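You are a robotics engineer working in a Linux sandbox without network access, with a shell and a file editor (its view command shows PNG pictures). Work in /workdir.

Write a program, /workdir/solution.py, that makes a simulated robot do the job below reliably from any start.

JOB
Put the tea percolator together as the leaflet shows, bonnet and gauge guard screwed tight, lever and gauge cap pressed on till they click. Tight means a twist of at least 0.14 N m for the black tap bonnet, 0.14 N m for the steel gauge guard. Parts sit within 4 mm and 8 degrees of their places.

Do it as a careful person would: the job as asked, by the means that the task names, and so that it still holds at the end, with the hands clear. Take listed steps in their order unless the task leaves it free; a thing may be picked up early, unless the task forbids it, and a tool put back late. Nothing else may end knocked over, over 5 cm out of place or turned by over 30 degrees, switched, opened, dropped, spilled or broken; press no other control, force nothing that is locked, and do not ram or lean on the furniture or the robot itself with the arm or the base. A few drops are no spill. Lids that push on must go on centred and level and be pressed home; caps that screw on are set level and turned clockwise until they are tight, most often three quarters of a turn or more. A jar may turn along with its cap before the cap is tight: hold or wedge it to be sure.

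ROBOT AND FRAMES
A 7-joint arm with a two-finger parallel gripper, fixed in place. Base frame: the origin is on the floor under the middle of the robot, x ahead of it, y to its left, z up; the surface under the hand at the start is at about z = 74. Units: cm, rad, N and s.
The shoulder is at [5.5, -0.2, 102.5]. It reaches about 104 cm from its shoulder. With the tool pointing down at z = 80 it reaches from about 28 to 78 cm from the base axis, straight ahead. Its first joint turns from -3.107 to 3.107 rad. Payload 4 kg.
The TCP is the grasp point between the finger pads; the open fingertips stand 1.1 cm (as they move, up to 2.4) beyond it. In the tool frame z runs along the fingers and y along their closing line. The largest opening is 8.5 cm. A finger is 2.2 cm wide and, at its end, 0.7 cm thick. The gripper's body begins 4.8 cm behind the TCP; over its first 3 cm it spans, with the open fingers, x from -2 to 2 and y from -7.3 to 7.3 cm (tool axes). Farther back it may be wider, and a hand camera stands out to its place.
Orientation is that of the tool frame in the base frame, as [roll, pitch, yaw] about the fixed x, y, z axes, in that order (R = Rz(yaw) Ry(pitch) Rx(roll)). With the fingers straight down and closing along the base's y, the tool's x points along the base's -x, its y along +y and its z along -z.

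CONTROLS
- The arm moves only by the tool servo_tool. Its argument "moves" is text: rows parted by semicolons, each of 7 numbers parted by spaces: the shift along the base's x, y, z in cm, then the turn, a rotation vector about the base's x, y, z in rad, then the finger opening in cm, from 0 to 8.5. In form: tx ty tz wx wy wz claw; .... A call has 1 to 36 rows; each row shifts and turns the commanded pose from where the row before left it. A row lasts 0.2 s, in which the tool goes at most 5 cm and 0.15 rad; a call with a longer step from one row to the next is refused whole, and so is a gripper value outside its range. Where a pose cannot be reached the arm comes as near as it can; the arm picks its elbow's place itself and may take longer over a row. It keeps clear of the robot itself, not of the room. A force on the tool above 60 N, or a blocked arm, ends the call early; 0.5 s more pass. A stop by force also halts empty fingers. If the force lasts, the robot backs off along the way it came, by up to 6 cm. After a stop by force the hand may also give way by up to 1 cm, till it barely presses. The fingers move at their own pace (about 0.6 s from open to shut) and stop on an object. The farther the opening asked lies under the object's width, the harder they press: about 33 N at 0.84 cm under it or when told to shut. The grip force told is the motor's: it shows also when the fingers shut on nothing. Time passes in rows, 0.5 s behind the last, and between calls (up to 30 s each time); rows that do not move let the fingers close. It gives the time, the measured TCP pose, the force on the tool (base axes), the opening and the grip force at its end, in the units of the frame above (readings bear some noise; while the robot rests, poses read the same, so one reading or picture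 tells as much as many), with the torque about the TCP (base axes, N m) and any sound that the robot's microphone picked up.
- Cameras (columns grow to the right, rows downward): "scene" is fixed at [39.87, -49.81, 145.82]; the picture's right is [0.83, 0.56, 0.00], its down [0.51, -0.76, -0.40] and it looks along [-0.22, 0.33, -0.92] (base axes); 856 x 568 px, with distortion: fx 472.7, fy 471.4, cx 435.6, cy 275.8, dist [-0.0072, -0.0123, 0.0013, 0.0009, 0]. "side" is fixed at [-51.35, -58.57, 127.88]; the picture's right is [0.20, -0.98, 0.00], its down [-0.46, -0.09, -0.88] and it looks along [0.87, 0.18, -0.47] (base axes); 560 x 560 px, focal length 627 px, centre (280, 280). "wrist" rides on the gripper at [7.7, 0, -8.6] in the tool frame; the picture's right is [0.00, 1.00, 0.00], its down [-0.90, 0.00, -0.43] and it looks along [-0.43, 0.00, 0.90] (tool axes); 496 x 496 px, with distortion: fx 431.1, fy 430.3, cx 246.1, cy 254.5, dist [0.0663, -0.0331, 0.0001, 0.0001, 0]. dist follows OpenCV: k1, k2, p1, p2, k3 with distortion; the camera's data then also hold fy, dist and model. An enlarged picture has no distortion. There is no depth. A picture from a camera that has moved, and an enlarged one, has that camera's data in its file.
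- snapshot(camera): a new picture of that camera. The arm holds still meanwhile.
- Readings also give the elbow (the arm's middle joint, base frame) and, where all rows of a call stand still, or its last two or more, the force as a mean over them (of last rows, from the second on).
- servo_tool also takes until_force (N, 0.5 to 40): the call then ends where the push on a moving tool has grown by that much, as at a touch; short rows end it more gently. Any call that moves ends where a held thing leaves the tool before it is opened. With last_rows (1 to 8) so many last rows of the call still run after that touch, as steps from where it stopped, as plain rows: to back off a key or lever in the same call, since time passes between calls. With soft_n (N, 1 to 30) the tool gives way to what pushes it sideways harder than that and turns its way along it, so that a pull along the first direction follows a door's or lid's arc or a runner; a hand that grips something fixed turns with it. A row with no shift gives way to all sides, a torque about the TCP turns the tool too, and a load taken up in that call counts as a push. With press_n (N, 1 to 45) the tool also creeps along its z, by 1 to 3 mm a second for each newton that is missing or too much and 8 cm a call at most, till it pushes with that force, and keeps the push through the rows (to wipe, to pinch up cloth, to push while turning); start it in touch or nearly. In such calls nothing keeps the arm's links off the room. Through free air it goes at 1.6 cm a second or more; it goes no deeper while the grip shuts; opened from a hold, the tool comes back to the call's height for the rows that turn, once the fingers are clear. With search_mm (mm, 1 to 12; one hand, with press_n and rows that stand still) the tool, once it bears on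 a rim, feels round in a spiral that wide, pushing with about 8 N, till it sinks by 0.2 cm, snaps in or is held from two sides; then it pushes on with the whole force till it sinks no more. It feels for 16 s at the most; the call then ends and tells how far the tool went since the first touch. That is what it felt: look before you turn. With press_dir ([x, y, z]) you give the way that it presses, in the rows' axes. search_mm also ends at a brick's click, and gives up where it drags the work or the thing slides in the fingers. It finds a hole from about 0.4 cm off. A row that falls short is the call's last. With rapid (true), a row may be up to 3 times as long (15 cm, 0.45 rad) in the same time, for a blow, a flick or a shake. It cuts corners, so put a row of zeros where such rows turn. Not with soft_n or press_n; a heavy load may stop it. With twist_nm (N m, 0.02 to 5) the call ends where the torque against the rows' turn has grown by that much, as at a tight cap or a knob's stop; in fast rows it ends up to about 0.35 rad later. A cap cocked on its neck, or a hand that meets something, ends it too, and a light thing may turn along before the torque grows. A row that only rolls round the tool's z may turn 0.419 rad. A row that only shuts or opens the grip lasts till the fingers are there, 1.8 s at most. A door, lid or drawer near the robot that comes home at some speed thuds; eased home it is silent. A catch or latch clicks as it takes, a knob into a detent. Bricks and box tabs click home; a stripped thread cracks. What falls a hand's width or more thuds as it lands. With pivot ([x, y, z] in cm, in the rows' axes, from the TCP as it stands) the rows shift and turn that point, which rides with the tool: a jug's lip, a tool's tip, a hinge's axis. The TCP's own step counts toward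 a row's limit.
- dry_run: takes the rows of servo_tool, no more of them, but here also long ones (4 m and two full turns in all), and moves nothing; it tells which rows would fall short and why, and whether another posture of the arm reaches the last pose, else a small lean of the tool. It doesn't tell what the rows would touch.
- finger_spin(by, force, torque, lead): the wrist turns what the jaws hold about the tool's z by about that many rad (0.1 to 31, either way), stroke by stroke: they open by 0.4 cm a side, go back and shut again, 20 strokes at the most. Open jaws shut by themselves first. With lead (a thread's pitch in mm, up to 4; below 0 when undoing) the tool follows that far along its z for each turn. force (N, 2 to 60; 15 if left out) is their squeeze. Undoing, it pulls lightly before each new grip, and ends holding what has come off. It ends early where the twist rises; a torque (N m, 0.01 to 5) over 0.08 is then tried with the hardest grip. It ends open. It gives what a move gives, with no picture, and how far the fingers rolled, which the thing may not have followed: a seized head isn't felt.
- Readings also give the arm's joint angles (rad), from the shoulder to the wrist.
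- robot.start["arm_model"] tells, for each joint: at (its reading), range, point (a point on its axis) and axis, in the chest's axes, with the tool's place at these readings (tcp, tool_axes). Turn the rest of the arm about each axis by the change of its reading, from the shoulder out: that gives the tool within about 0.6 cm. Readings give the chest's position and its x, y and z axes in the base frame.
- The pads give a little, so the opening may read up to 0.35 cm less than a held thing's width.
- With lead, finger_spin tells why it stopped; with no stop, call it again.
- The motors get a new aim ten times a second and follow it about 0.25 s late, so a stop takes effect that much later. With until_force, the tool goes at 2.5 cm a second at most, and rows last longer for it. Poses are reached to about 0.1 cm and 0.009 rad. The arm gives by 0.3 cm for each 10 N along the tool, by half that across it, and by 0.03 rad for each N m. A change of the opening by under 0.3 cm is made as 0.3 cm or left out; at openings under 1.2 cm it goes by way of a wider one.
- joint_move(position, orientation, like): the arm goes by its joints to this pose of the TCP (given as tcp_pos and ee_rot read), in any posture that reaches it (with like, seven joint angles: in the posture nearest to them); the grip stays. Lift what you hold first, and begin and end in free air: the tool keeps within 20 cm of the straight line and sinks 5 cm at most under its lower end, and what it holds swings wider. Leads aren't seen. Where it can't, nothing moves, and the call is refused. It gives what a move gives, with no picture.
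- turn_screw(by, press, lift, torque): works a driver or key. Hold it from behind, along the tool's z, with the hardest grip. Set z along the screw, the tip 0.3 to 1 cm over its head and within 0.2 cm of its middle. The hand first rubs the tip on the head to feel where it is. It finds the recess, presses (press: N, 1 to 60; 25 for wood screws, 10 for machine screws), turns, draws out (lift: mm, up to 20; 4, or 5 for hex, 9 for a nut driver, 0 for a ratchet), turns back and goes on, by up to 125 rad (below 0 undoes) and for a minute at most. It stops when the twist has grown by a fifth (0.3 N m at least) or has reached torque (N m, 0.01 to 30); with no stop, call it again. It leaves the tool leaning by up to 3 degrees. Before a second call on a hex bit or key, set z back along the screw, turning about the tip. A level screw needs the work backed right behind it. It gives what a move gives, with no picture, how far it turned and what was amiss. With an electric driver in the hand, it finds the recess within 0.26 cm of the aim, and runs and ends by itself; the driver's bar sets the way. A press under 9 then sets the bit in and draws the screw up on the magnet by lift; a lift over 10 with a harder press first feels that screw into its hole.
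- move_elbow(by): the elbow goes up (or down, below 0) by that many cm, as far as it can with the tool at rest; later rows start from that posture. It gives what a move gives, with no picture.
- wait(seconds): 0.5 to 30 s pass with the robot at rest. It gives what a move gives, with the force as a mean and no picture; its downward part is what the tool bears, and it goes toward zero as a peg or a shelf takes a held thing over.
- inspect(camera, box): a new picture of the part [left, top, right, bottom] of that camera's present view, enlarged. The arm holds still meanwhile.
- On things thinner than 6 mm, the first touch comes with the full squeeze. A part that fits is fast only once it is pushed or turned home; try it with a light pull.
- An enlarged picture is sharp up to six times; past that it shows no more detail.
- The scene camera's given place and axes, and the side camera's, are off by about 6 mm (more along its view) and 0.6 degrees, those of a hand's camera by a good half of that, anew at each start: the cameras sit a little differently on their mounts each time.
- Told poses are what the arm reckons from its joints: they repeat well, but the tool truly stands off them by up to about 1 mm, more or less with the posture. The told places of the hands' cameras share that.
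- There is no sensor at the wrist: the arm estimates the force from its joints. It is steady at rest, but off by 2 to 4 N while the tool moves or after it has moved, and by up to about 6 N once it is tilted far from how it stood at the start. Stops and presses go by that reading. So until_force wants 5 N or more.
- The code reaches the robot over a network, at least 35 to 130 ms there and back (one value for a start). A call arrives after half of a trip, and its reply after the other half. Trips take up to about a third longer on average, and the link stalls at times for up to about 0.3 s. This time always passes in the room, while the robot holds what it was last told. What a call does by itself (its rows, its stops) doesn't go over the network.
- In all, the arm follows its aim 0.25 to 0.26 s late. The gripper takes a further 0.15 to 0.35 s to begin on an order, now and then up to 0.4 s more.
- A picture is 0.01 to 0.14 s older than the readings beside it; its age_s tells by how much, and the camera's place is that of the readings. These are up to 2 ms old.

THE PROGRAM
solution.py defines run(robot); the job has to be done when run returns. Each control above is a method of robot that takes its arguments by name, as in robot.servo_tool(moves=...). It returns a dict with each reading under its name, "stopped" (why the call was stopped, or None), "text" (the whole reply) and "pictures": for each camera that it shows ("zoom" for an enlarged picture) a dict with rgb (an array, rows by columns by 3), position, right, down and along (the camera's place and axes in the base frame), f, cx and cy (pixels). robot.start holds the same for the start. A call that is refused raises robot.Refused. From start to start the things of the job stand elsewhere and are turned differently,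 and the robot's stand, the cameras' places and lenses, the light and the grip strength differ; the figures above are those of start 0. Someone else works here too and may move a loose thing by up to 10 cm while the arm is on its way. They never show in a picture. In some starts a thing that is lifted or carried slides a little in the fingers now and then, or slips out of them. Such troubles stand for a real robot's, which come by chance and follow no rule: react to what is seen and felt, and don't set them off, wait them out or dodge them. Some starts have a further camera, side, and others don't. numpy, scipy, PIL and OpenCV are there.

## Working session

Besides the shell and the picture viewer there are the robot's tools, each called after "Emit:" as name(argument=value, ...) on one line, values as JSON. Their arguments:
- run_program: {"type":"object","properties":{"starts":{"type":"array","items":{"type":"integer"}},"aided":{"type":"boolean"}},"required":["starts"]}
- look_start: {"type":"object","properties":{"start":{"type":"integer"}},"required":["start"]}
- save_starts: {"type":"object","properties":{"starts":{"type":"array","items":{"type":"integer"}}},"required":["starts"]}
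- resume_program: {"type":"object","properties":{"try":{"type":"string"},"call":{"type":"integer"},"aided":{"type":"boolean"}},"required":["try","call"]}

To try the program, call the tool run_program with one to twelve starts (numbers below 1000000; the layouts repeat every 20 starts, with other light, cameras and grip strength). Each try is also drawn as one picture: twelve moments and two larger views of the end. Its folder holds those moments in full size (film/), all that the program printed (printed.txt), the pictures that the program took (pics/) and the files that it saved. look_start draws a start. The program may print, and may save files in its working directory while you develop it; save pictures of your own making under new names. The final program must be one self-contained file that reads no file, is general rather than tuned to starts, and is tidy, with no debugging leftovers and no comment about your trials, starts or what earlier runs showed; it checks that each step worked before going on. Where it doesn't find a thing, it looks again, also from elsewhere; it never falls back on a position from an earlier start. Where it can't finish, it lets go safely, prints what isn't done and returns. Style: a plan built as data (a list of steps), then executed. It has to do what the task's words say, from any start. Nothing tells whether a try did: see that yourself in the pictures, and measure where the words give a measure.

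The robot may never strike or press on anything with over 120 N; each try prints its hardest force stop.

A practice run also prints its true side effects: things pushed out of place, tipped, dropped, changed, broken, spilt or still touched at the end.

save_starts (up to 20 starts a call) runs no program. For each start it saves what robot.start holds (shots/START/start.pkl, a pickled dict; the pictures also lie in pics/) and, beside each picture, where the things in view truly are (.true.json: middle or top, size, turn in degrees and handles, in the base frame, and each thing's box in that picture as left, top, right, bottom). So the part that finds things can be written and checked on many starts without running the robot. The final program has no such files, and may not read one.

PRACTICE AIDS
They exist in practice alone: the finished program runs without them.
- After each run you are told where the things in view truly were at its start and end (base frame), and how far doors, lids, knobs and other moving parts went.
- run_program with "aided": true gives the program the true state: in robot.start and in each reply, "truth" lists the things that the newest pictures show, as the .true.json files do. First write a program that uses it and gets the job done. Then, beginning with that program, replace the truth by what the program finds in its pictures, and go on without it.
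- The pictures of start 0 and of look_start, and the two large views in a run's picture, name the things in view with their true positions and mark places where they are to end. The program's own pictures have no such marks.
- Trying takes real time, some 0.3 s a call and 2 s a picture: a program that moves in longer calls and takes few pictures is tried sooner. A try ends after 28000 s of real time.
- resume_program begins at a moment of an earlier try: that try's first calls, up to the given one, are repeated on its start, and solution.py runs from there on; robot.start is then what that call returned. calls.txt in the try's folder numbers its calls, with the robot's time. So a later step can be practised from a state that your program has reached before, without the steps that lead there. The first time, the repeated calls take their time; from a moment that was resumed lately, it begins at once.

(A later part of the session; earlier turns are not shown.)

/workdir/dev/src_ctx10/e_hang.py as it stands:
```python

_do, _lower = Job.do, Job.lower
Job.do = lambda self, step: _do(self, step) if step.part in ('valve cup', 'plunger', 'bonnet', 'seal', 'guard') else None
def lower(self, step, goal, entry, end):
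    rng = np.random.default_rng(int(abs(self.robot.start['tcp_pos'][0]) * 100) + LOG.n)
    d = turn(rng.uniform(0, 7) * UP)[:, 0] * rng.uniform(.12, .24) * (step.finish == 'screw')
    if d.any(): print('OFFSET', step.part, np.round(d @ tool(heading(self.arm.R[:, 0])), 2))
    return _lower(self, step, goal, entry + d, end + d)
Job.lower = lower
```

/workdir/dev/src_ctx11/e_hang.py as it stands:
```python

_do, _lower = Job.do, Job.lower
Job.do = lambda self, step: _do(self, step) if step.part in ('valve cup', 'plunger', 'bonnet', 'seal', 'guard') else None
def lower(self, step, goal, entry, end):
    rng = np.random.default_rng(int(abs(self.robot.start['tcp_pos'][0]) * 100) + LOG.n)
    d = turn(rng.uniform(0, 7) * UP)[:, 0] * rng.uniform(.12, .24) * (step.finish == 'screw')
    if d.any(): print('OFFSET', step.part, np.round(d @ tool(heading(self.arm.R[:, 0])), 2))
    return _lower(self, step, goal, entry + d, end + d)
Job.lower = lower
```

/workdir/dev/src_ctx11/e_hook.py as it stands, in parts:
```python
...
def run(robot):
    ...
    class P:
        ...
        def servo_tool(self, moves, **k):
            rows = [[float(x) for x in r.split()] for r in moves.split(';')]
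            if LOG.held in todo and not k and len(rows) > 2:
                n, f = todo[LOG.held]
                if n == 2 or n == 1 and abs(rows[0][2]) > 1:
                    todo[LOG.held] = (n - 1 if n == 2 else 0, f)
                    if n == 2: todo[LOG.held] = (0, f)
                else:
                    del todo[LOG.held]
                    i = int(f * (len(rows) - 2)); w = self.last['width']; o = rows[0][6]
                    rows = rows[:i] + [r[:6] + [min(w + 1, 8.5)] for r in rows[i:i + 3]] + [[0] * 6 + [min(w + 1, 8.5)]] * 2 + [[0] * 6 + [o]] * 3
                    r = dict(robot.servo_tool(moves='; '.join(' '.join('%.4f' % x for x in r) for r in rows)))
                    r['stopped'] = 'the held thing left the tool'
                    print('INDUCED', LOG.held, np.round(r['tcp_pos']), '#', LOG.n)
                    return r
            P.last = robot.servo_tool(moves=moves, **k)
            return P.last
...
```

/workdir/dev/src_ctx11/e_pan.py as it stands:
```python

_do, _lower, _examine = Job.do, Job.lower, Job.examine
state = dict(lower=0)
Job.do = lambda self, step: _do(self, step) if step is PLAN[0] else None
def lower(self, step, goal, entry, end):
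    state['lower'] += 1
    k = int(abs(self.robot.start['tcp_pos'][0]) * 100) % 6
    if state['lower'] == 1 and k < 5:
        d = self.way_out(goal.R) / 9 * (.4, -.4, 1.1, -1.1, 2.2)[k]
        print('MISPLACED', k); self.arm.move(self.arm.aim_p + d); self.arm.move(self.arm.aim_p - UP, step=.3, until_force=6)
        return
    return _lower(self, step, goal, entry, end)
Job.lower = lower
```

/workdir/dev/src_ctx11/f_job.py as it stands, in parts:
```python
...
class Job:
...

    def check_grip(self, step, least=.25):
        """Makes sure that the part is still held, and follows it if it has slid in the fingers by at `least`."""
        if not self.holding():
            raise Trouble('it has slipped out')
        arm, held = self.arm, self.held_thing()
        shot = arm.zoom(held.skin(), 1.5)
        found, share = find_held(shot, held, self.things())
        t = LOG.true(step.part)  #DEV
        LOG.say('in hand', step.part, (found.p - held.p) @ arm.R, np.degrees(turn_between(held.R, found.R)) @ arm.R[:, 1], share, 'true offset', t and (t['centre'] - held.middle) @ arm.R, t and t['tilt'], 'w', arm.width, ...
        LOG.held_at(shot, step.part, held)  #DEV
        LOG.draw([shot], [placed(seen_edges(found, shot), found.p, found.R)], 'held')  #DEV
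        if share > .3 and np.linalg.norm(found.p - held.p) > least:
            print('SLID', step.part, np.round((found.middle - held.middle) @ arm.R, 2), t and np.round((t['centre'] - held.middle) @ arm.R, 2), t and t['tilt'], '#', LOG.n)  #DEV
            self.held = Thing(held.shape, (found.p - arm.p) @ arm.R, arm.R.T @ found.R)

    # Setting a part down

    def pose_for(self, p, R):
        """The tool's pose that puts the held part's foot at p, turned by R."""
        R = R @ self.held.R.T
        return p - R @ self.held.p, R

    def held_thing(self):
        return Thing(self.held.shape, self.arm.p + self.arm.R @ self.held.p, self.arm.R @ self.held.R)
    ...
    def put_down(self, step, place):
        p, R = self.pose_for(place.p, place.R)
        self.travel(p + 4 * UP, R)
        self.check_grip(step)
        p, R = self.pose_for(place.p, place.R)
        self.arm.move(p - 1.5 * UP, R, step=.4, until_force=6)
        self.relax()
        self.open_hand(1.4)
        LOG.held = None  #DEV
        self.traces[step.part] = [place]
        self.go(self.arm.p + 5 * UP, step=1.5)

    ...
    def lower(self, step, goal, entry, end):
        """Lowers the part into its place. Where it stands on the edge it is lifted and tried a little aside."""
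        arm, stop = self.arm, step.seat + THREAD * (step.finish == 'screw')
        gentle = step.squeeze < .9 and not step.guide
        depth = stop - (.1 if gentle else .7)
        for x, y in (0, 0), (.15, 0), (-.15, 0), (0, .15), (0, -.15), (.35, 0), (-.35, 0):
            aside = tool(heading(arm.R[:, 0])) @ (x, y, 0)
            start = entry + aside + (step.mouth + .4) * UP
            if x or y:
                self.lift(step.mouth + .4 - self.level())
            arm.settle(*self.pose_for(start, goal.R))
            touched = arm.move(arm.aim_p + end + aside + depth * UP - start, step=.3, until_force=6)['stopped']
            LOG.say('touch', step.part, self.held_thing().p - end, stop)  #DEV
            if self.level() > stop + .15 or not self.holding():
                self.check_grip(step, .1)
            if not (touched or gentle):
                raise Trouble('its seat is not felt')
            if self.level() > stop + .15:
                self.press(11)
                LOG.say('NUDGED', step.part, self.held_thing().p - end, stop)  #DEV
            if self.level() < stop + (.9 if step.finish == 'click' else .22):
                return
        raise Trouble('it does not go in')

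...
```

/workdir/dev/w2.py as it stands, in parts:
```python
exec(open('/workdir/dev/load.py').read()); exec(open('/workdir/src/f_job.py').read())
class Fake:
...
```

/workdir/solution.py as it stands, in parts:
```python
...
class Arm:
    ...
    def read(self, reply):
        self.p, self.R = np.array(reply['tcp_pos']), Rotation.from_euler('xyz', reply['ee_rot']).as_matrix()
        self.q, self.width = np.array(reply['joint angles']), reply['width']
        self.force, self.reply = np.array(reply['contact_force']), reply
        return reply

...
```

```bash
cd /workdir; sed -n 340,715p solution.py
```

```text
FINE = 64       # steps per unit in which a picture's slopes are kept


def tones(rgb):
    return np.sqrt(rgb.astype(np.float32) + 8) * 20


def slopes(image, blur):
    smooth = cv2.GaussianBlur(image, (0, 0), blur)
    return cv2.Sobel(smooth, cv2.CV_32F, 1, 0) / 8, cv2.Sobel(smooth, cv2.CV_32F, 0, 1) / 8


def doubled(gx, gy):
    """The slopes of all colours as one vector at twice their angle, so that their sign does not matter."""
    return np.dstack([(gx * gx - gy * gy).sum(2), 2 * (gx * gy).sum(2)])


class Shot:
    """A picture with its camera."""

    def __init__(self, picture, eye=None, axes=None):
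        self.rgb = picture['rgb'].astype(np.uint8)
        if eye is None:
            eye = np.array(picture['position'], float)
            axes = Rotation.from_matrix(np.array([picture[k] for k in ('right', 'down', 'along')]).T).as_matrix()
        self.eye, self.axes = eye, axes
        self.focal = np.array([picture['f'], picture.get('fy', picture['f'])])
        self.centre = np.array([picture['cx'], picture['cy']])
        self.dist = np.array(picture.get('dist', np.zeros(5)), float)
        self.hand = None        # the tool's pose and opening, if the hand camera took it
        self.earlier = None     # an earlier shot from the same point, if there is one

    @cached_property
    def slopes(self):
        return [np.round(slope * FINE).astype(np.int16) for slope in slopes(tones(self.rgb), 1.)]

    def pixels(self, points):
        local = (np.asarray(points) - self.eye) @ self.axes
        xy = local[..., :2] / np.maximum(local[..., 2:], 1e-3)
        if self.dist.any():
            k1, k2, p1, p2, k3 = self.dist
            x, y = xy[..., 0], xy[..., 1]
            r2 = np.minimum(x * x + y * y, 1.5)
            gain = 1 + r2 * (k1 + r2 * (k2 + r2 * k3))
            xy = np.stack([x * gain + 2 * p1 * x * y + p2 * (r2 + 2 * x * x),
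                           y * gain + p1 * (r2 + 2 * y * y) + 2 * p2 * x * y], -1)
        return xy * self.focal + self.centre

    def per_cm(self, point):
        return self.focal[0] / ((point - self.eye) @ self.axes[:, 2])

    def inside(self, uv, margin=3):
        return ((uv > margin) & (uv < np.array(self.rgb.shape[1::-1]) - 1 - margin)).all(-1)

    def sample(self, uv, image=None):
        uv = uv.astype(np.float32)
        return cv2.remap(self.rgb if image is None else image, uv[..., 0], uv[..., 1], cv2.INTER_LINEAR,
                         borderMode=cv2.BORDER_REPLICATE)

    def colours(self, points):
        return self.sample(self.pixels(points)[None])[0]

    def normals(self, outline):
        uv = self.pixels(outline[:, :3])
        tangent = self.pixels(outline[:, :3] + .01 * outline[:, 3:]) - uv
        return uv, tangent[:, ::-1] * (1, -1) / (np.linalg.norm(tangent, axis=1, keepdims=True) + 1e-9)

    def match(self, outline, reach):
        """For each outline point the nearest clear edge across it: place, normal and weight."""
        uv, normal = self.normals(outline)
        steps = np.arange(-reach, reach + .01, .25)
        at = uv[:, None] + steps[:, None] * normal[:, None]
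        gx, gy = (self.sample(at, slope) / FINE for slope in self.slopes)
        strength = np.linalg.norm(gx * normal[:, :1, None] + gy * normal[:, 1:, None], axis=2)
        peak = np.zeros(strength.shape, bool)
        peak[:, 1:-1] = (strength[:, 1:-1] >= strength[:, :-2]) & (strength[:, 1:-1] > strength[:, 2:])
        pick = np.arange(len(uv)), (peak * strength / (strength + 4) * np.exp(-.5 * (steps / reach) ** 2)).argmax(1)
        weight = strength[pick] ** 2 / ((gx[pick] ** 2 + gy[pick] ** 2).sum(1) + 4)
        return at[pick], normal, weight * (peak[pick] & self.inside(uv))

    def agreement(self, outline, offsets, step):
        """How well the outline lies on edges when it is shifted by each of the offsets, which are `step` cm apart."""
        uv, (x, y) = self.pixels(outline[:, :3] + offsets[::7, None]), self.normals(outline)[1].T
        blur = .4 * step * self.per_cm(outline[:, :3].mean(0))
        size = np.array(self.rgb.shape[1::-1])
        low = np.clip(uv.min((0, 1)) - 20, 0, size - 8).astype(int)
        high = np.clip(uv.max((0, 1)) + 20, low + 8, size).astype(int)
        gx, gy = (slope[low[1]:high[1], low[0]:high[0]] / np.float32(FINE) for slope in self.slopes)
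        edges = cv2.GaussianBlur(doubled(gx, gy), (0, 0), blur)
        edges /= np.linalg.norm(edges, axis=2, keepdims=True) + 4 / (1 + blur)
        scores = []
        for part in np.array_split(offsets, len(offsets) // 1000 + 1):
            uv = self.pixels(outline[:, :3] + part[:, None])
            along = (self.sample(uv - low, edges) * np.c_[x * x - y * y, 2 * x * y]).sum(2)
            scores.append((along * self.inside(uv)).mean(1))
        return np.concatenate(scores)

    def unhidden(self, points, others=()):
        """Which points are in the picture and behind neither the fingers nor the other things."""
        way = sight_lines(points, self.eye)
        free = self.inside(self.pixels(points))
        for thing in others:
            free &= ~thing.shape.holds(thing.local(way)).any(1)
        if self.hand:
            p, R, width = self.hand
            eye, local = (self.eye - p) @ R, (points - p) @ R
            for low, high in hand_boxes(width)[[0, 1, 2, 6, 7, 8]]:
                a, b = (low - local) / (eye - local + 1e-9), (high - local) / (eye - local + 1e-9)
                enter, leave = np.minimum(a, b).max(1), np.maximum(a, b).min(1)
                free &= (enter > leave) | (leave < .01)
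        return free


def lattice(axes, spans, steps):
    """A grid of offsets along the axes."""
    ticks = [np.arange(-round(span / step), round(span / step) + 1) * step for span, step in zip(spans, steps)]
    return np.stack(np.meshgrid(*ticks), -1).reshape(-1, len(ticks)) @ np.array(axes)


def fit(shots, outlines, pose, start, spread, reaches=(8, 5, 3, 2)):
    """Lays outlines on the pictures' edges. pose(x, shot) places them; x stays near `start`.

    outlines(x, shot) gives what the shot shows, in the frame that pose places. Returns x and the share that fits.
    """
    start, spread = np.array(start, float), np.array(spread, float)
    x = start.copy()
    for reach in reaches:
        views = [(shot, outlines(x, shot)) for shot in shots]
        views = [(shot, edges, *shot.match(placed(edges, *pose(x, shot)), reach))
                 for shot, edges in views if len(edges)]
        if not views:
            return x, 0.
        weight = np.concatenate([view[-1] for view in views])

        def misses(y):
            return np.concatenate([((shot.pixels(placed(edges, *pose(y, shot))[:, :3]) - at) * normal).sum(1)
                                   for shot, edges, at, normal, _ in views])

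        def costs(d):
            r = np.sqrt(weight) * misses(start + d * spread) * 4 / reach
            return np.r_[np.sign(r) * np.sqrt(np.log1p(r * r)) * reach / 2.8, d]

        x = start + least_squares(costs, (x - start) / spread, max_nfev=12).x * spread
    return x, float(np.mean(weight * (np.abs(misses(x)) < 1.6)))


def seen_edges(thing, shot, others=()):
    edges = thing.shape.outline(thing.local(shot.eye))
    return edges[shot.unhidden(placed(edges, thing.p, thing.R)[:, :3], others)]


def find_near(shots, thing, span, others=(), rise=.01, spin=1e-4):
    """The thing's pose near the one supposed: up to `span` aside, about `rise` up and `spin` turned."""
    views = [(shot, placed(seen_edges(thing, shot, others), thing.p, thing.R)) for shot in shots]
    views = [(shot, edges) for shot, edges in views if len(edges) >= 8]
    if not views:
        return thing, 0.
    step = max(span / 25, 2.5 / max(shot.per_cm(thing.middle) for shot, _ in views))
    offsets = lattice(np.eye(3)[:2], (span, span), (step, step))
    p = thing.p + offsets[sum(shot.agreement(edges, offsets, step) for shot, edges in views).argmax()]

    def pose(x, _=None):
        return p + x[:3], turn(x[3] * UP) @ thing.R

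    x, share = fit(shots, lambda x, shot: seen_edges(Thing(thing.shape, *pose(x)), shot, others), pose,
                   np.zeros(4), (.3, .3, rise, spin), (5, 3, 2))
    return Thing(thing.shape, *pose(x)), share


def find_free(shots, thing, span, rise, others=()):
    """Like find_near, for a thing that the first shot shows about there, at any height near the one supposed.

    A lying thing may be propped up at one end, and the shots may disagree a little about its place.
    """
    ray, level = shots[0].eye - thing.middle, np.cross(UP, thing.R[:, 2])
    step = max(span / 7, 2 / shots[0].per_cm(thing.middle))
    offsets = lattice([(1, 0, 0), (0, 1, 0), ray / np.linalg.norm(ray)], (span, span, rise), (step, step, 3 * step))
    guesses = []
    for tip in lattice([level], [.36 * (level @ level > .5)], [.12]):
        guess, scores = thing.moved(spin=tip), np.zeros(len(offsets))
        for shot in shots:
            edges = seen_edges(guess, shot, others)
            if len(edges) >= 8:
                scores += shot.agreement(placed(edges, guess.p, guess.R), offsets, 1.5 * step) / len(shots)
        guesses.append((scores.max() * (1 - np.linalg.norm(tip) / 2), guess.moved(offsets[scores.argmax()])))
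    guess = best(guesses)[1]

    def pose(x, shot):
        moved = guess.moved(x[:3] + shot.axes[:, :2] @ x[6:].reshape(-1, 2)[shots.index(shot)], guess.R @ x[3:6])
        return moved.p, moved.R

    spread = [.3, .3, .3, .05, .05, 1e-4 if thing.shape.round else .3] + [.03] * 2 * len(shots)
    reaches = [reach for reach in (12, 8, 5, 3, 2) if reach < max(6, shots[0].per_cm(guess.middle) / 4)]
    x, share = fit(shots, lambda x, shot: seen_edges(Thing(thing.shape, *pose(x, shot)), shot, others), pose,
                   np.zeros(len(spread)), spread, reaches)
    return guess.moved(x[:3], guess.R @ x[3:6]), share


def find_held(shot, thing, others):
    """The pose of a thing between the fingers, where it may have slid down and, if it is held off centre, tipped."""
    p, R, width = shot.hand
    pivot = p + R[:, 2] * (fingertip(width) - .6)
    lopsided = np.linalg.norm((thing.middle - pivot)[:2]) > 1.5

    def pose(x, _=None):
        Q = turn(R[:, 1] * x[3])
        return pivot + Q @ (thing.p - pivot) + R[:, :2] @ x[:2] - x[2] * UP, Q @ thing.R

    def edges(x, _=None):
        return seen_edges(Thing(thing.shape, *pose(x)), shot, others)

    slides, tips = np.arange(-.6, 2.2, .03), np.arange(-.2, .21, .025) if lopsided else np.zeros(1)
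    aside = fit([shot], edges, pose, np.zeros(4), (.02, .15, .02, .002), (6,))[0][1]
    outline = edges(np.array([0, 0, .3, 0]))
    if len(outline) < 8:
        return thing, 0.
    scores = np.array([shot.agreement(placed(outline, *pose(np.array([0, aside, 0, tip]))), -np.outer(slides, UP), .05)
                       - .3 * abs(tip) - .02 * np.abs(slides) for tip in tips])
    i, j = np.unravel_index(scores.argmax(), scores.shape)
    spread = .03, .05, .2, .02 if lopsided else 1e-4
    x, share = fit([shot], edges, pose, (0, aside, slides[j], tips[i]), spread, (5, 3, 2))
    return Thing(thing.shape, *pose(x * (1, 0, 1, 1))), share


def colour_match(thing, shots, others=()):
    """From 0 to 1: how well the pictures show the thing's colour at its place."""
    points = thing.shape.skin()
    points = points[points[:, 2] > .45 * thing.shape.height] * (.75, .75, 1) @ thing.R.T + thing.p
    points = points[::len(points) // 80 + 1]
    colours = np.vstack([shot.colours(points)[shot.unhidden(points, others)] for shot in shots]) + 4.
    if len(colours) < 8:
        return 0.
    tint = np.median(colours / colours.sum(1, keepdims=True), 0)[::2]
    vivid = np.subtract(thing.shape.tint, Shape.tint)
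    miss = min(np.linalg.norm(tint - Shape.tint - gain * vivid) for gain in np.arange(.6, 1.7, .1))
    return float(np.exp(-.5 * (max(miss - .04, 0) / .05) ** 2))


def is_new(thing, shots, others):
    """False if an earlier shot shows the same at the thing's place."""
    points = thing.shape.skin() * (.7, .7, 1) @ thing.R.T + thing.p
    points = points[::len(points) // 120 + 1]
    for shot in shots:
        if shot.earlier:
            now, then = tones(shot.colours(points)), tones(shot.earlier.colours(points))
            changes = np.linalg.norm(now - then, axis=1)[shot.unhidden(points, others)]
            if len(changes) > 8 and np.median(changes) < 21:
                return False
    return True


def shows_face(thing, shot, others):
    """False for a pan that shows no slats though it is upright, or shows some though it is overturned."""
    if not isinstance(thing.shape, Pan):
        return True
    upright = thing.tilt < np.pi / 2
    slats = placed(SLATS, thing.p + 2 * upright * thing.R[:, 2], thing.R)
    weights = shot.match(slats, .5 * shot.per_cm(thing.middle))[2][shot.unhidden(slats[:, :3], others)]
    return len(weights) > 8 and (weights.mean() > .65) == upright


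def find_ring(shots, centre, inner, outer, span):
    """The middle of a flat ring: edges along both rims, none between them."""
    step = (outer - inner) / 14
    n, m = int((outer + .1) / step), int(span / step)
    y, x = np.mgrid[-n:n + 1, -n:n + 1] * step
    r, angle = np.hypot(x, y), np.arctan2(y, x)
    rims = sum(np.exp(-.5 * ((r - q) / step) ** 2) / q for q in (inner, outer))
    band = 1. * ((r > inner + 2.5 * step) & (r < outer - 2.5 * step))
    kernels = rims * np.cos(2 * angle) / rims.sum(), rims * np.sin(2 * angle) / rims.sum(), -band / band.sum()
    y, x = np.mgrid[-n - m:n + m + 1, -n - m:n + m + 1] * step
    total = 0
    for shot in shots:
        image = shot.sample(shot.pixels(centre + np.stack([x, y, 0 * x], -1))).astype(np.float32)
        a, b = cv2.split(doubled(*slopes(image, .8)))
        size = np.hypot(a, b)
        total += sum(cv2.filter2D(layer / (size + 16), -1, kernel.astype(np.float32))
                     for layer, kernel in zip((a, b, size), kernels))[n:-n, n:-n] / len(shots)
    v, u = np.unravel_index(total.argmax(), total.shape)
    return centre + ((u - m) * step, (v - m) * step, 0)


class Area:
    """A square of the table, as a grid, with the pictures that show it."""

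    def __init__(self, shots, centre, half, step):
        self.shots, self.step, self.levels = shots, step, {}
        n = int(half / step / 2) * 4
        ticks = (np.arange(n) - (n - 1) / 2) * step
        self.grid = np.dstack([*np.meshgrid(ticks + centre[0], ticks + centre[1]), np.zeros((n, n))]).astype(np.float32)
        self.coarse = cv2.resize(self.grid, (n // 4, n // 4), interpolation=cv2.INTER_AREA)

    def level(self, z):
        """The direction of the edges, as a doubled angle, if they all lay at height z."""
        if z not in self.levels:
            total, count = 0, 0
            for shot in self.shots:
                uv = cv2.resize(shot.pixels(self.coarse + z * UP), self.grid.shape[1::-1])
                (a, b), seen = cv2.split(doubled(*slopes(tones(shot.sample(uv)), .8))), shot.inside(uv)
                total, count = total + np.stack([a, b]) * seen / (np.hypot(a, b) + 9), count + seen
            self.levels[z] = (total / np.maximum(count, 1) ** .7).astype(np.float32)
        return self.levels[z]

    def agreement(self, edges):
        """How well the level edges lie on edges of the pictures, for each place of the grid."""
        n, total = int(np.abs(edges[:, :2]).max() / self.step) + 2, 0
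        for z in np.unique(edges[:, 2]):
            part = edges[edges[:, 2] == z]
            u, v = np.round(part[:, :2] / self.step).astype(int).T + n
            angle = 2 * np.arctan2(part[:, 4], part[:, 3])
            for layer, weights in zip(self.level(round(z, 2)), (-np.cos(angle), -np.sin(angle))):
                kernel = np.zeros((2 * n + 1, 2 * n + 1), np.float32)
                np.add.at(kernel, (v, u), weights / len(edges))
                total = total + cv2.filter2D(layer, -1, kernel, borderType=cv2.BORDER_CONSTANT)
        return total

    def candidates(self, edges, z, count, yaws=(0.,)):
        """The likeliest places and turns for a thing with these level edges that stands at height z."""
        peaks, peak_yaws, found = -np.inf, 0., []
        for yaw in yaws:
            scores = self.agreement(placed(edges, z * UP, turn(yaw * UP)))
            peaks, peak_yaws = np.maximum(scores, peaks), np.where(scores > peaks, yaw, peak_yaws)
        self.levels.clear()
        for _ in range(count):
            v, u = np.unravel_index(peaks.argmax(), peaks.shape)
            found.append((self.grid[v, u] + z * UP, peak_yaws[v, u], float(peaks[v, u])))
            cv2.circle(peaks, (int(u), int(v)), int(1.2 / self.step), -1, -1)
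        return found

    def find(self, shape, z, others, allowed=lambda p: True):
        """The likeliest pose, with its score, of an upright shape that stands at height z clear of the other things."""
        edges, guesses, found = shape.outline(40 * UP), [], [(0., None)]
        yaws = (0.,) if shape.round else np.arange(0, np.pi, .35 / shape.radius)
        for p, yaw, score in self.candidates(edges[edges[:, 5] == 0], z, 40, yaws):
            thing = Thing(shape, p, turn(yaw * UP))
            spine = p + np.outer((.5, 1, 2, 4), UP)
            if allowed(p) and not any(other.shape.holds(other.local(spine)).any() for other in others):
                guesses.append((score * colour_match(thing, self.shots, others), thing))
        for _, guess in ranked(guesses)[:4]:
            thing, share = find_near(self.shots, guess, .15, others, .3, 1e-4 if shape.round else .1)
            score = share * colour_match(thing, self.shots, others)
            found.append((score, Thing(shape, np.r_[thing.p[:2], z], thing.R)))
        return best(found)


def find_anyhow(shape, shots, centre, half, others):
    """Scored poses, the likeliest first, of a shape that rests in any way at about the centre's height."""
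    guesses, found = [], []

    def look_again(thing, views, span, rise):
        thing, share = find_free(views, thing, span, rise, others)
        found.append((share * colour_match(thing, shots, others) * is_new(thing, shots, others), thing))

    for shot in shots:
        area = Area([shot], centre, half, max(1.6 / shot.per_cm(centre), .04))
        for R, height in shape.rests():
            edges = placed(shape.outline(40 * R[2]), -R[:, 2] * shape.height / 2, R)
            edges = edges[np.abs(edges[:, 5]) < .5]
            edges[:, 2] = np.round(edges[:, 2] * 2) / 2
            yaws = (0.,) if shape.round and abs(R[2, 2]) > .5 else np.arange(0, 2 * np.pi, min(.3 / shape.reach, .2))
            for p, yaw, score in area.candidates(edges, centre[2] + height, int(half) + 1, yaws):
                thing = Thing(shape, p - R[:, 2] * shape.height / 2, R).moved(spin=yaw * UP)
                if score > .2 and is_new(thing, [shot], others) and shows_face(thing, shot, others):
                    guesses.append((score * colour_match(thing, [shot], others), shot, thing))
    for _, shot, guess in ranked(guesses)[:10]:
        ray, views = shot.eye - guess.middle, [shot] + [other for other in shots if other is not shot]
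        look_again(guess.moved(ray / ray[2] * .8), views, .4, 1.6)
    for guess in best(found)[1].reversals() if found else ():
        look_again(guess, shots, .5, .5)
    return ranked(found)


class Arm:
    """The arm with its gripper and its hand camera."""
```

```bash
cd /workdir; sed -n 715,925p solution.py; python3 - <<'E'
import ast,re,collections
s=open('solution.py').read()
t=ast.parse(s)
names=[]
for n in ast.walk(t):
    if isinstance(n,(ast.FunctionDef,ast.ClassDef)): names.append(n.name)
for n in t.body:
    if isinstance(n,ast.Assign):
        for x in ast.walk(n.targets[0]):
            if isinstance(x,ast.Name): names.append(x.id)
    if isinstance(n,(ast.Import,ast.ImportFrom)):
        names+= [a.asname or a.name for a in n.names]
for n in set(names):
    if len(re.findall(r'\b'+n+r'\b',s))<2: print('unused',n)
# unused locals
for f in ast.walk(t):
    if isinstance(f,ast.FunctionDef):
        st=collections.Counter(); ld=collections.Counter()
        for x in ast.walk(f):
            if isinstance(x,ast.Name):
                (st if isinstance(x.ctx,ast.Store) else ld)[x.id]+=1
        for a in f.args.args: st[a.arg]+=1
        for k in st:
            if not ld[k] and k not in('_','self'): print('local',f.name,k)
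print(max(map(len,s.splitlines())))
E
```

```text
    """The arm with its gripper and its hand camera."""

    def __init__(self, robot):
        self.robot, self.model = robot, robot.start['arm_model']
        self.read(robot.start)
        self.heard = []
        self.aim_p, self.aim_R, self.opening = self.p, self.R, min(self.width, 8.5)
        self.lens = Shot(robot.start['pictures'].get('wrist') or robot.snapshot(camera='wrist')['pictures']['wrist'])
        self.eye, self.axes = np.array([7.69, 0, -8.72]), self.R.T @ self.lens.axes
        self.base = np.array(robot.start['chest position']) + self.model['point'][0]

    def read(self, reply):
        self.p, self.R = np.array(reply['tcp_pos']), Rotation.from_euler('xyz', reply['ee_rot']).as_matrix()
        self.q, self.width = np.array(reply['joint angles']), reply['width']
        self.force, self.reply = np.array(reply['contact_force']), reply
        return reply

    def rebase(self):
        self.aim_p, self.aim_R = self.p, self.R

    def send(self, rows, **options):
        for first in range(0, len(rows), 36):
            part = np.round(rows[first:first + 36], 4)
            text = '; '.join(' '.join(f'{value:.4f}' for value in row) for row in part)
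            try:
                reply = self.read(self.robot.servo_tool(moves=text, **options))
            except self.robot.Refused as why:
                raise Trouble(f'a move is refused: {why}') from why
            for row in part:
                self.aim_p, self.aim_R = self.aim_p + row[:3], turn(row[3:6]) @ self.aim_R
            self.heard += [row for row in reply['text'].split('\n') if row.startswith('heard')]
            short = 'out of reach' in reply['text']
            if reply['stopped'] or short or 'press_n' in options:
                self.rebase()
            if reply['stopped'] or short:
                break
        return reply

    def move(self, p=None, R=None, opening=None, step=4., swing=.14, rest=0, **options):
        """A straight move in rows of `step` cm and `swing` rad at most, then `rest` rows at rest."""
        shift = np.zeros(3) if p is None else p - self.aim_p
        spin = np.zeros(3) if R is None else turn_between(self.aim_R, R)
        self.opening = self.opening if opening is None else float(np.clip(opening, 0, 8.5))
        n = int(max(1, np.ceil(np.linalg.norm(shift) / step), np.ceil(np.linalg.norm(spin) / swing)))
        return self.send([[*shift / n, *spin / n, self.opening]] * n + [[0] * 6 + [self.opening]] * rest, **options)

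    def settle(self, p, R):
        """Moves until the readings show the pose."""
        for gain in 1, .7, .5:
            if np.linalg.norm((p - self.p) * (1, 1, .3)) < .07:
                break
            self.move(self.aim_p + gain * (p - self.p), R, rest=1)

    def forward(self, q):
        p, R = np.array(self.model['tcp']), np.array(self.model['tool_axes']).T
        for i in reversed(range(7)):
            Q, point = turn(np.array(self.model['axis'][i]) * (q[i] - self.model['at'][i])), self.model['point'][i]
            p, R = point + Q @ (p - point), Q @ R
        return p + self.robot.start['chest position'], R

    def outward(self, p):
        return heading(p - self.base)

    def usual(self, p, R):
        """Joint angles like those in which the arm takes the pose with its elbow up."""
        azimuth = self.outward(p - 31 * R[:, 2])
        return np.array([azimuth, .3, 0, 1.7, 0, 1.15, wrap(heading(R[:, 0]) - azimuth)])

    def posture(self, p, R, bend=.1):
        """Joint angles for the pose with the elbow up, or None if it is out of reach."""
        liked = self.usual(p, R)
        low, high = (np.array(self.model['range']) + (.08, -.08)).T

        def misses(q):
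            at, axes = self.forward(q)
            return np.r_[at - p, 30 * turn_between(R, axes), (q - liked) * (.05, .005, .05, .005, .025, .005, .005)]

        found = least_squares(misses, np.clip(liked, low + .01, high - .01), bounds=(low, high), max_nfev=30)
        return found.x if np.linalg.norm(found.fun[:6]) < .05 and found.x[3] > bend else None

    def within_reach(self, p, R):
        """The place itself, or one nearer to the robot at which the elbow is still well bent."""
        inward = np.r_[(self.base - p)[:2], 0]
        for share in np.arange(0, .5, .03):
            if self.posture(p + share * inward, R, .55) is not None:
                return p + share * inward
        return p

    def span(self, p, R):
        """Points from the shoulder to where the wrist is in the pose. The arm arches over them."""
        shoulder, wrist = np.array(self.model['point'])[[1, 5]]
        behind = np.linalg.norm(wrist - self.model['tcp'])
        return np.linspace(shoulder + self.robot.start['chest position'], p - behind * R[:, 2], 16)

    def stretch(self, p, R):
        """The share of the arm's length that the pose takes."""
        links = np.diff(np.array(self.model['point'])[[1, 3, 5]], axis=0)
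        return np.linalg.norm(np.ptp(self.span(p, R), axis=0)) / np.linalg.norm(links, axis=1).sum()

    def winding(self, p, R):
        """How far the hand is turned against the arm."""
        return wrap(heading(np.cross(R[:, 1], -UP)) - self.outward(p))

    def swing(self, p, R):
        """Goes round the base to a pose, never winding the wrist past its half turn."""
        start, level = self.aim_p, (1, 1, 0)
        sweep = wrap(self.outward(p) - self.outward(start))
        spin = sweep + self.winding(p, R) - self.winding(start, self.aim_R)
        tilt, end = turn_between(self.aim_R, turn(-spin * UP) @ R), turn(-sweep * UP) @ (p - self.base)
        way = abs(sweep) * max(np.linalg.norm(end * level), np.linalg.norm((start - self.base) * level))
        way += np.linalg.norm(self.base + end - start)
        n = int(max(way / 4.5, (abs(spin) + np.linalg.norm(tilt)) / .145)) + 1
        poses = [(self.base + turn(t * sweep * UP) @ ((1 - t) * (start - self.base) + t * end),
                  turn(t * spin * UP) @ turn(t * tilt) @ self.aim_R) for t in np.linspace(0, 1, n + 1)]
        return self.send([[*(b - a), *turn_between(A, B), self.opening] for (a, A), (b, B) in zip(poses, poses[1:])])

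    def jump(self, p, R):
        """Goes by the joints into the usual posture, and gives whether it could. The tool may sink by 5 cm."""
        q, angles = self.usual(p, R), Rotation.from_matrix(R).as_euler('xyz')
        try:
            self.read(self.robot.joint_move(position=p.tolist(), orientation=angles.tolist(), like=q.tolist()))
        except self.robot.Refused:
            return False
        self.rebase()
        return True

    def at(self, p, R):
        return np.linalg.norm(self.p - p) < .6 and np.linalg.norm(turn_between(self.R, R)) < .05

    def shot(self, picture):
        shot = Shot(picture, self.p + self.R @ self.eye, self.R @ self.axes)
        shot.hand = self.p, self.R, self.width
        return shot

    def snapshot(self):
        return self.shot(self.robot.snapshot(camera='wrist')['pictures']['wrist'])

    def zoom(self, points, margin=0.):
        """An enlarged picture round the points, with `margin` cm to spare."""
        lens, points = self.lens, np.atleast_2d(points)
        lens.eye, lens.axes = self.p + self.R @ self.eye, self.R @ self.axes
        uv, size = lens.pixels(points), np.array(lens.rgb.shape[1::-1])
        half = np.clip(np.ptp(uv, axis=0).max() / 2 + margin * lens.per_cm(points.mean(0)), 42, size.min() / 2)
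        middle = np.clip((uv.min(0) + uv.max(0)) / 2, half, size - half)
        box = np.r_[middle - half, middle + half].astype(int).tolist()
        return self.shot(self.robot.inspect(camera='wrist', box=box)['pictures']['zoom'])

    def panorama(self):
        """The whole view at twice the detail, pieced together from four enlarged pictures."""
        size, focal = 2 * self.lens.rgb.shape[0], 2 * self.lens.focal[0]
        eye, axes = self.p + self.R @ self.eye, self.R @ self.axes
        v, u = np.mgrid[1.5:size:4, 1.5:size:4] - (size - 1) / 2
        points = eye + np.stack([u, v, focal + 0 * u], -1) @ axes.T
        rgb, total = 0, 1e-6
        for left, top in (0, 0), (0, .46), (.46, 0), (.46, .46):
            box = (np.array([left, top, left + .54, top + .54]) * size / 2).astype(int).tolist()
            tile = self.shot(self.robot.inspect(camera='wrist', box=box)['pictures']['zoom'])
            uv = cv2.resize(tile.pixels(points).astype(np.float32), (size, size))
            weight = np.clip(np.minimum(uv, np.array(tile.rgb.shape[1::-1]) - 1 - uv).min(-1, keepdims=True), 1e-3, 60)
            weight = weight.astype(np.float32)
            rgb, total = rgb + weight * tile.sample(uv), total + weight
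        return self.shot(dict(rgb=np.round(rgb / total), f=focal, cx=(size - 1) / 2, cy=(size - 1) / 2))

    def overhead(self, eye):
        """The pose in which the camera looks straight down from `eye`."""
        R = tool(self.outward(eye), np.arcsin(self.axes[0, 2]))
        return eye - R @ self.eye, R

    def calibrate(self):
        """Corrects the camera's mount by the finger pads in its pictures."""
        shots = []
        for width, z in (5, .3), (8.5, -.3):
            self.move(opening=width, rest=5)
            shots += [self.zoom(self.p + self.R @ (1.1, side * (width / 2 + .3), z), 2.5) for side in (1, -1)]

        def pose(x, shot):
            p, R, _ = shot.hand
            return p + R @ x[:3], R @ turn(x[3:])

        def edges(_, shot):
            return pad_edges(shot.hand[2])

        sight = self.eye / np.linalg.norm(self.eye)
        offsets = lattice([sight, (0, 1, 0), np.cross(sight, (0, 1, 0))], (1.5, 1, 1), (.13, .06, .06))
        scores = np.mean([shot.agreement(placed(edges(0, shot), *shot.hand[:2]), offsets @ shot.hand[1].T, .06)
                          for shot in shots], 0)
        start, spread = [*offsets[scores.argmax()], 0, 0, 0], (.3, .3, .3, .006, .006, .006)
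        x, _ = fit(shots, edges, pose, start, spread, (6, 4, 3, 2))
        if scores.max() > .25:
            self.eye, self.axes = turn(-x[3:]) @ (self.eye - x[:3]), turn(-x[3:]) @ self.axes
        return scores.max() > .25

    def swivel_camera(self, point, shift):
        """Turns the camera's mount about the fingers, so that what it placed at `point` moves by `shift`."""
        arm = (point - self.p) @ self.R
        Q = turn(np.cross(arm, shift @ self.R) / (arm @ arm))
        self.eye, self.axes = Q @ self.eye, Q @ self.axes


@dataclass
class Step:
    """One step of the leaflet. Heights are those of the part's foot over the table."""
    part: str
    socket: str             # the socket of the body that it goes into, if any
    guide: str              # the fitted part that it goes into or onto, if any
    mouth: float            # the height at which it meets its place
    seat: float             # the height at which it is home
    grip: float             # how far over its foot the fingertips are
    width: float            # its width there
    squeeze: float = .9     # how much narrower than that the fingers are told to shut
    finish: str = 'set'     # 'set', 'screw' or 'click'
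local check_grip step
120
```

```bash
cd /workdir; python3 - <<'E'
import re
p='src/f_job.py'; s=open(p).read()
s=s.replace('def check_grip(self, step, least=.25):','def check_grip(self, least=.25):')
s=s.replace('self.check_grip(step, .1)','self.check_grip(.1)').replace('self.check_grip(step)','self.check_grip()')
a=s.index('def check_grip'); b=s.index('# Setting a part down')
s=s[:a]+s[a:b].replace('step.part','LOG.held')+s[b:]
# put_down no longer needs the whole step, only the part's name
open(p,'w').write(s)
E
grep -n "check_grip" src/f_job.py src/e_hook.py src/e_pan.py src/e_hang.py; ./final.sh; grep -cE "LOG|#DEV" solution.py; cp solution.py dev/final_v2.py
```

```text
src/f_job.py:538:    def check_grip(self, least=.25):
src/f_job.py:574:        self.check_grip()
src/f_job.py:623:            self.check_grip()
src/f_job.py:651:                self.check_grip(.1)
0
```

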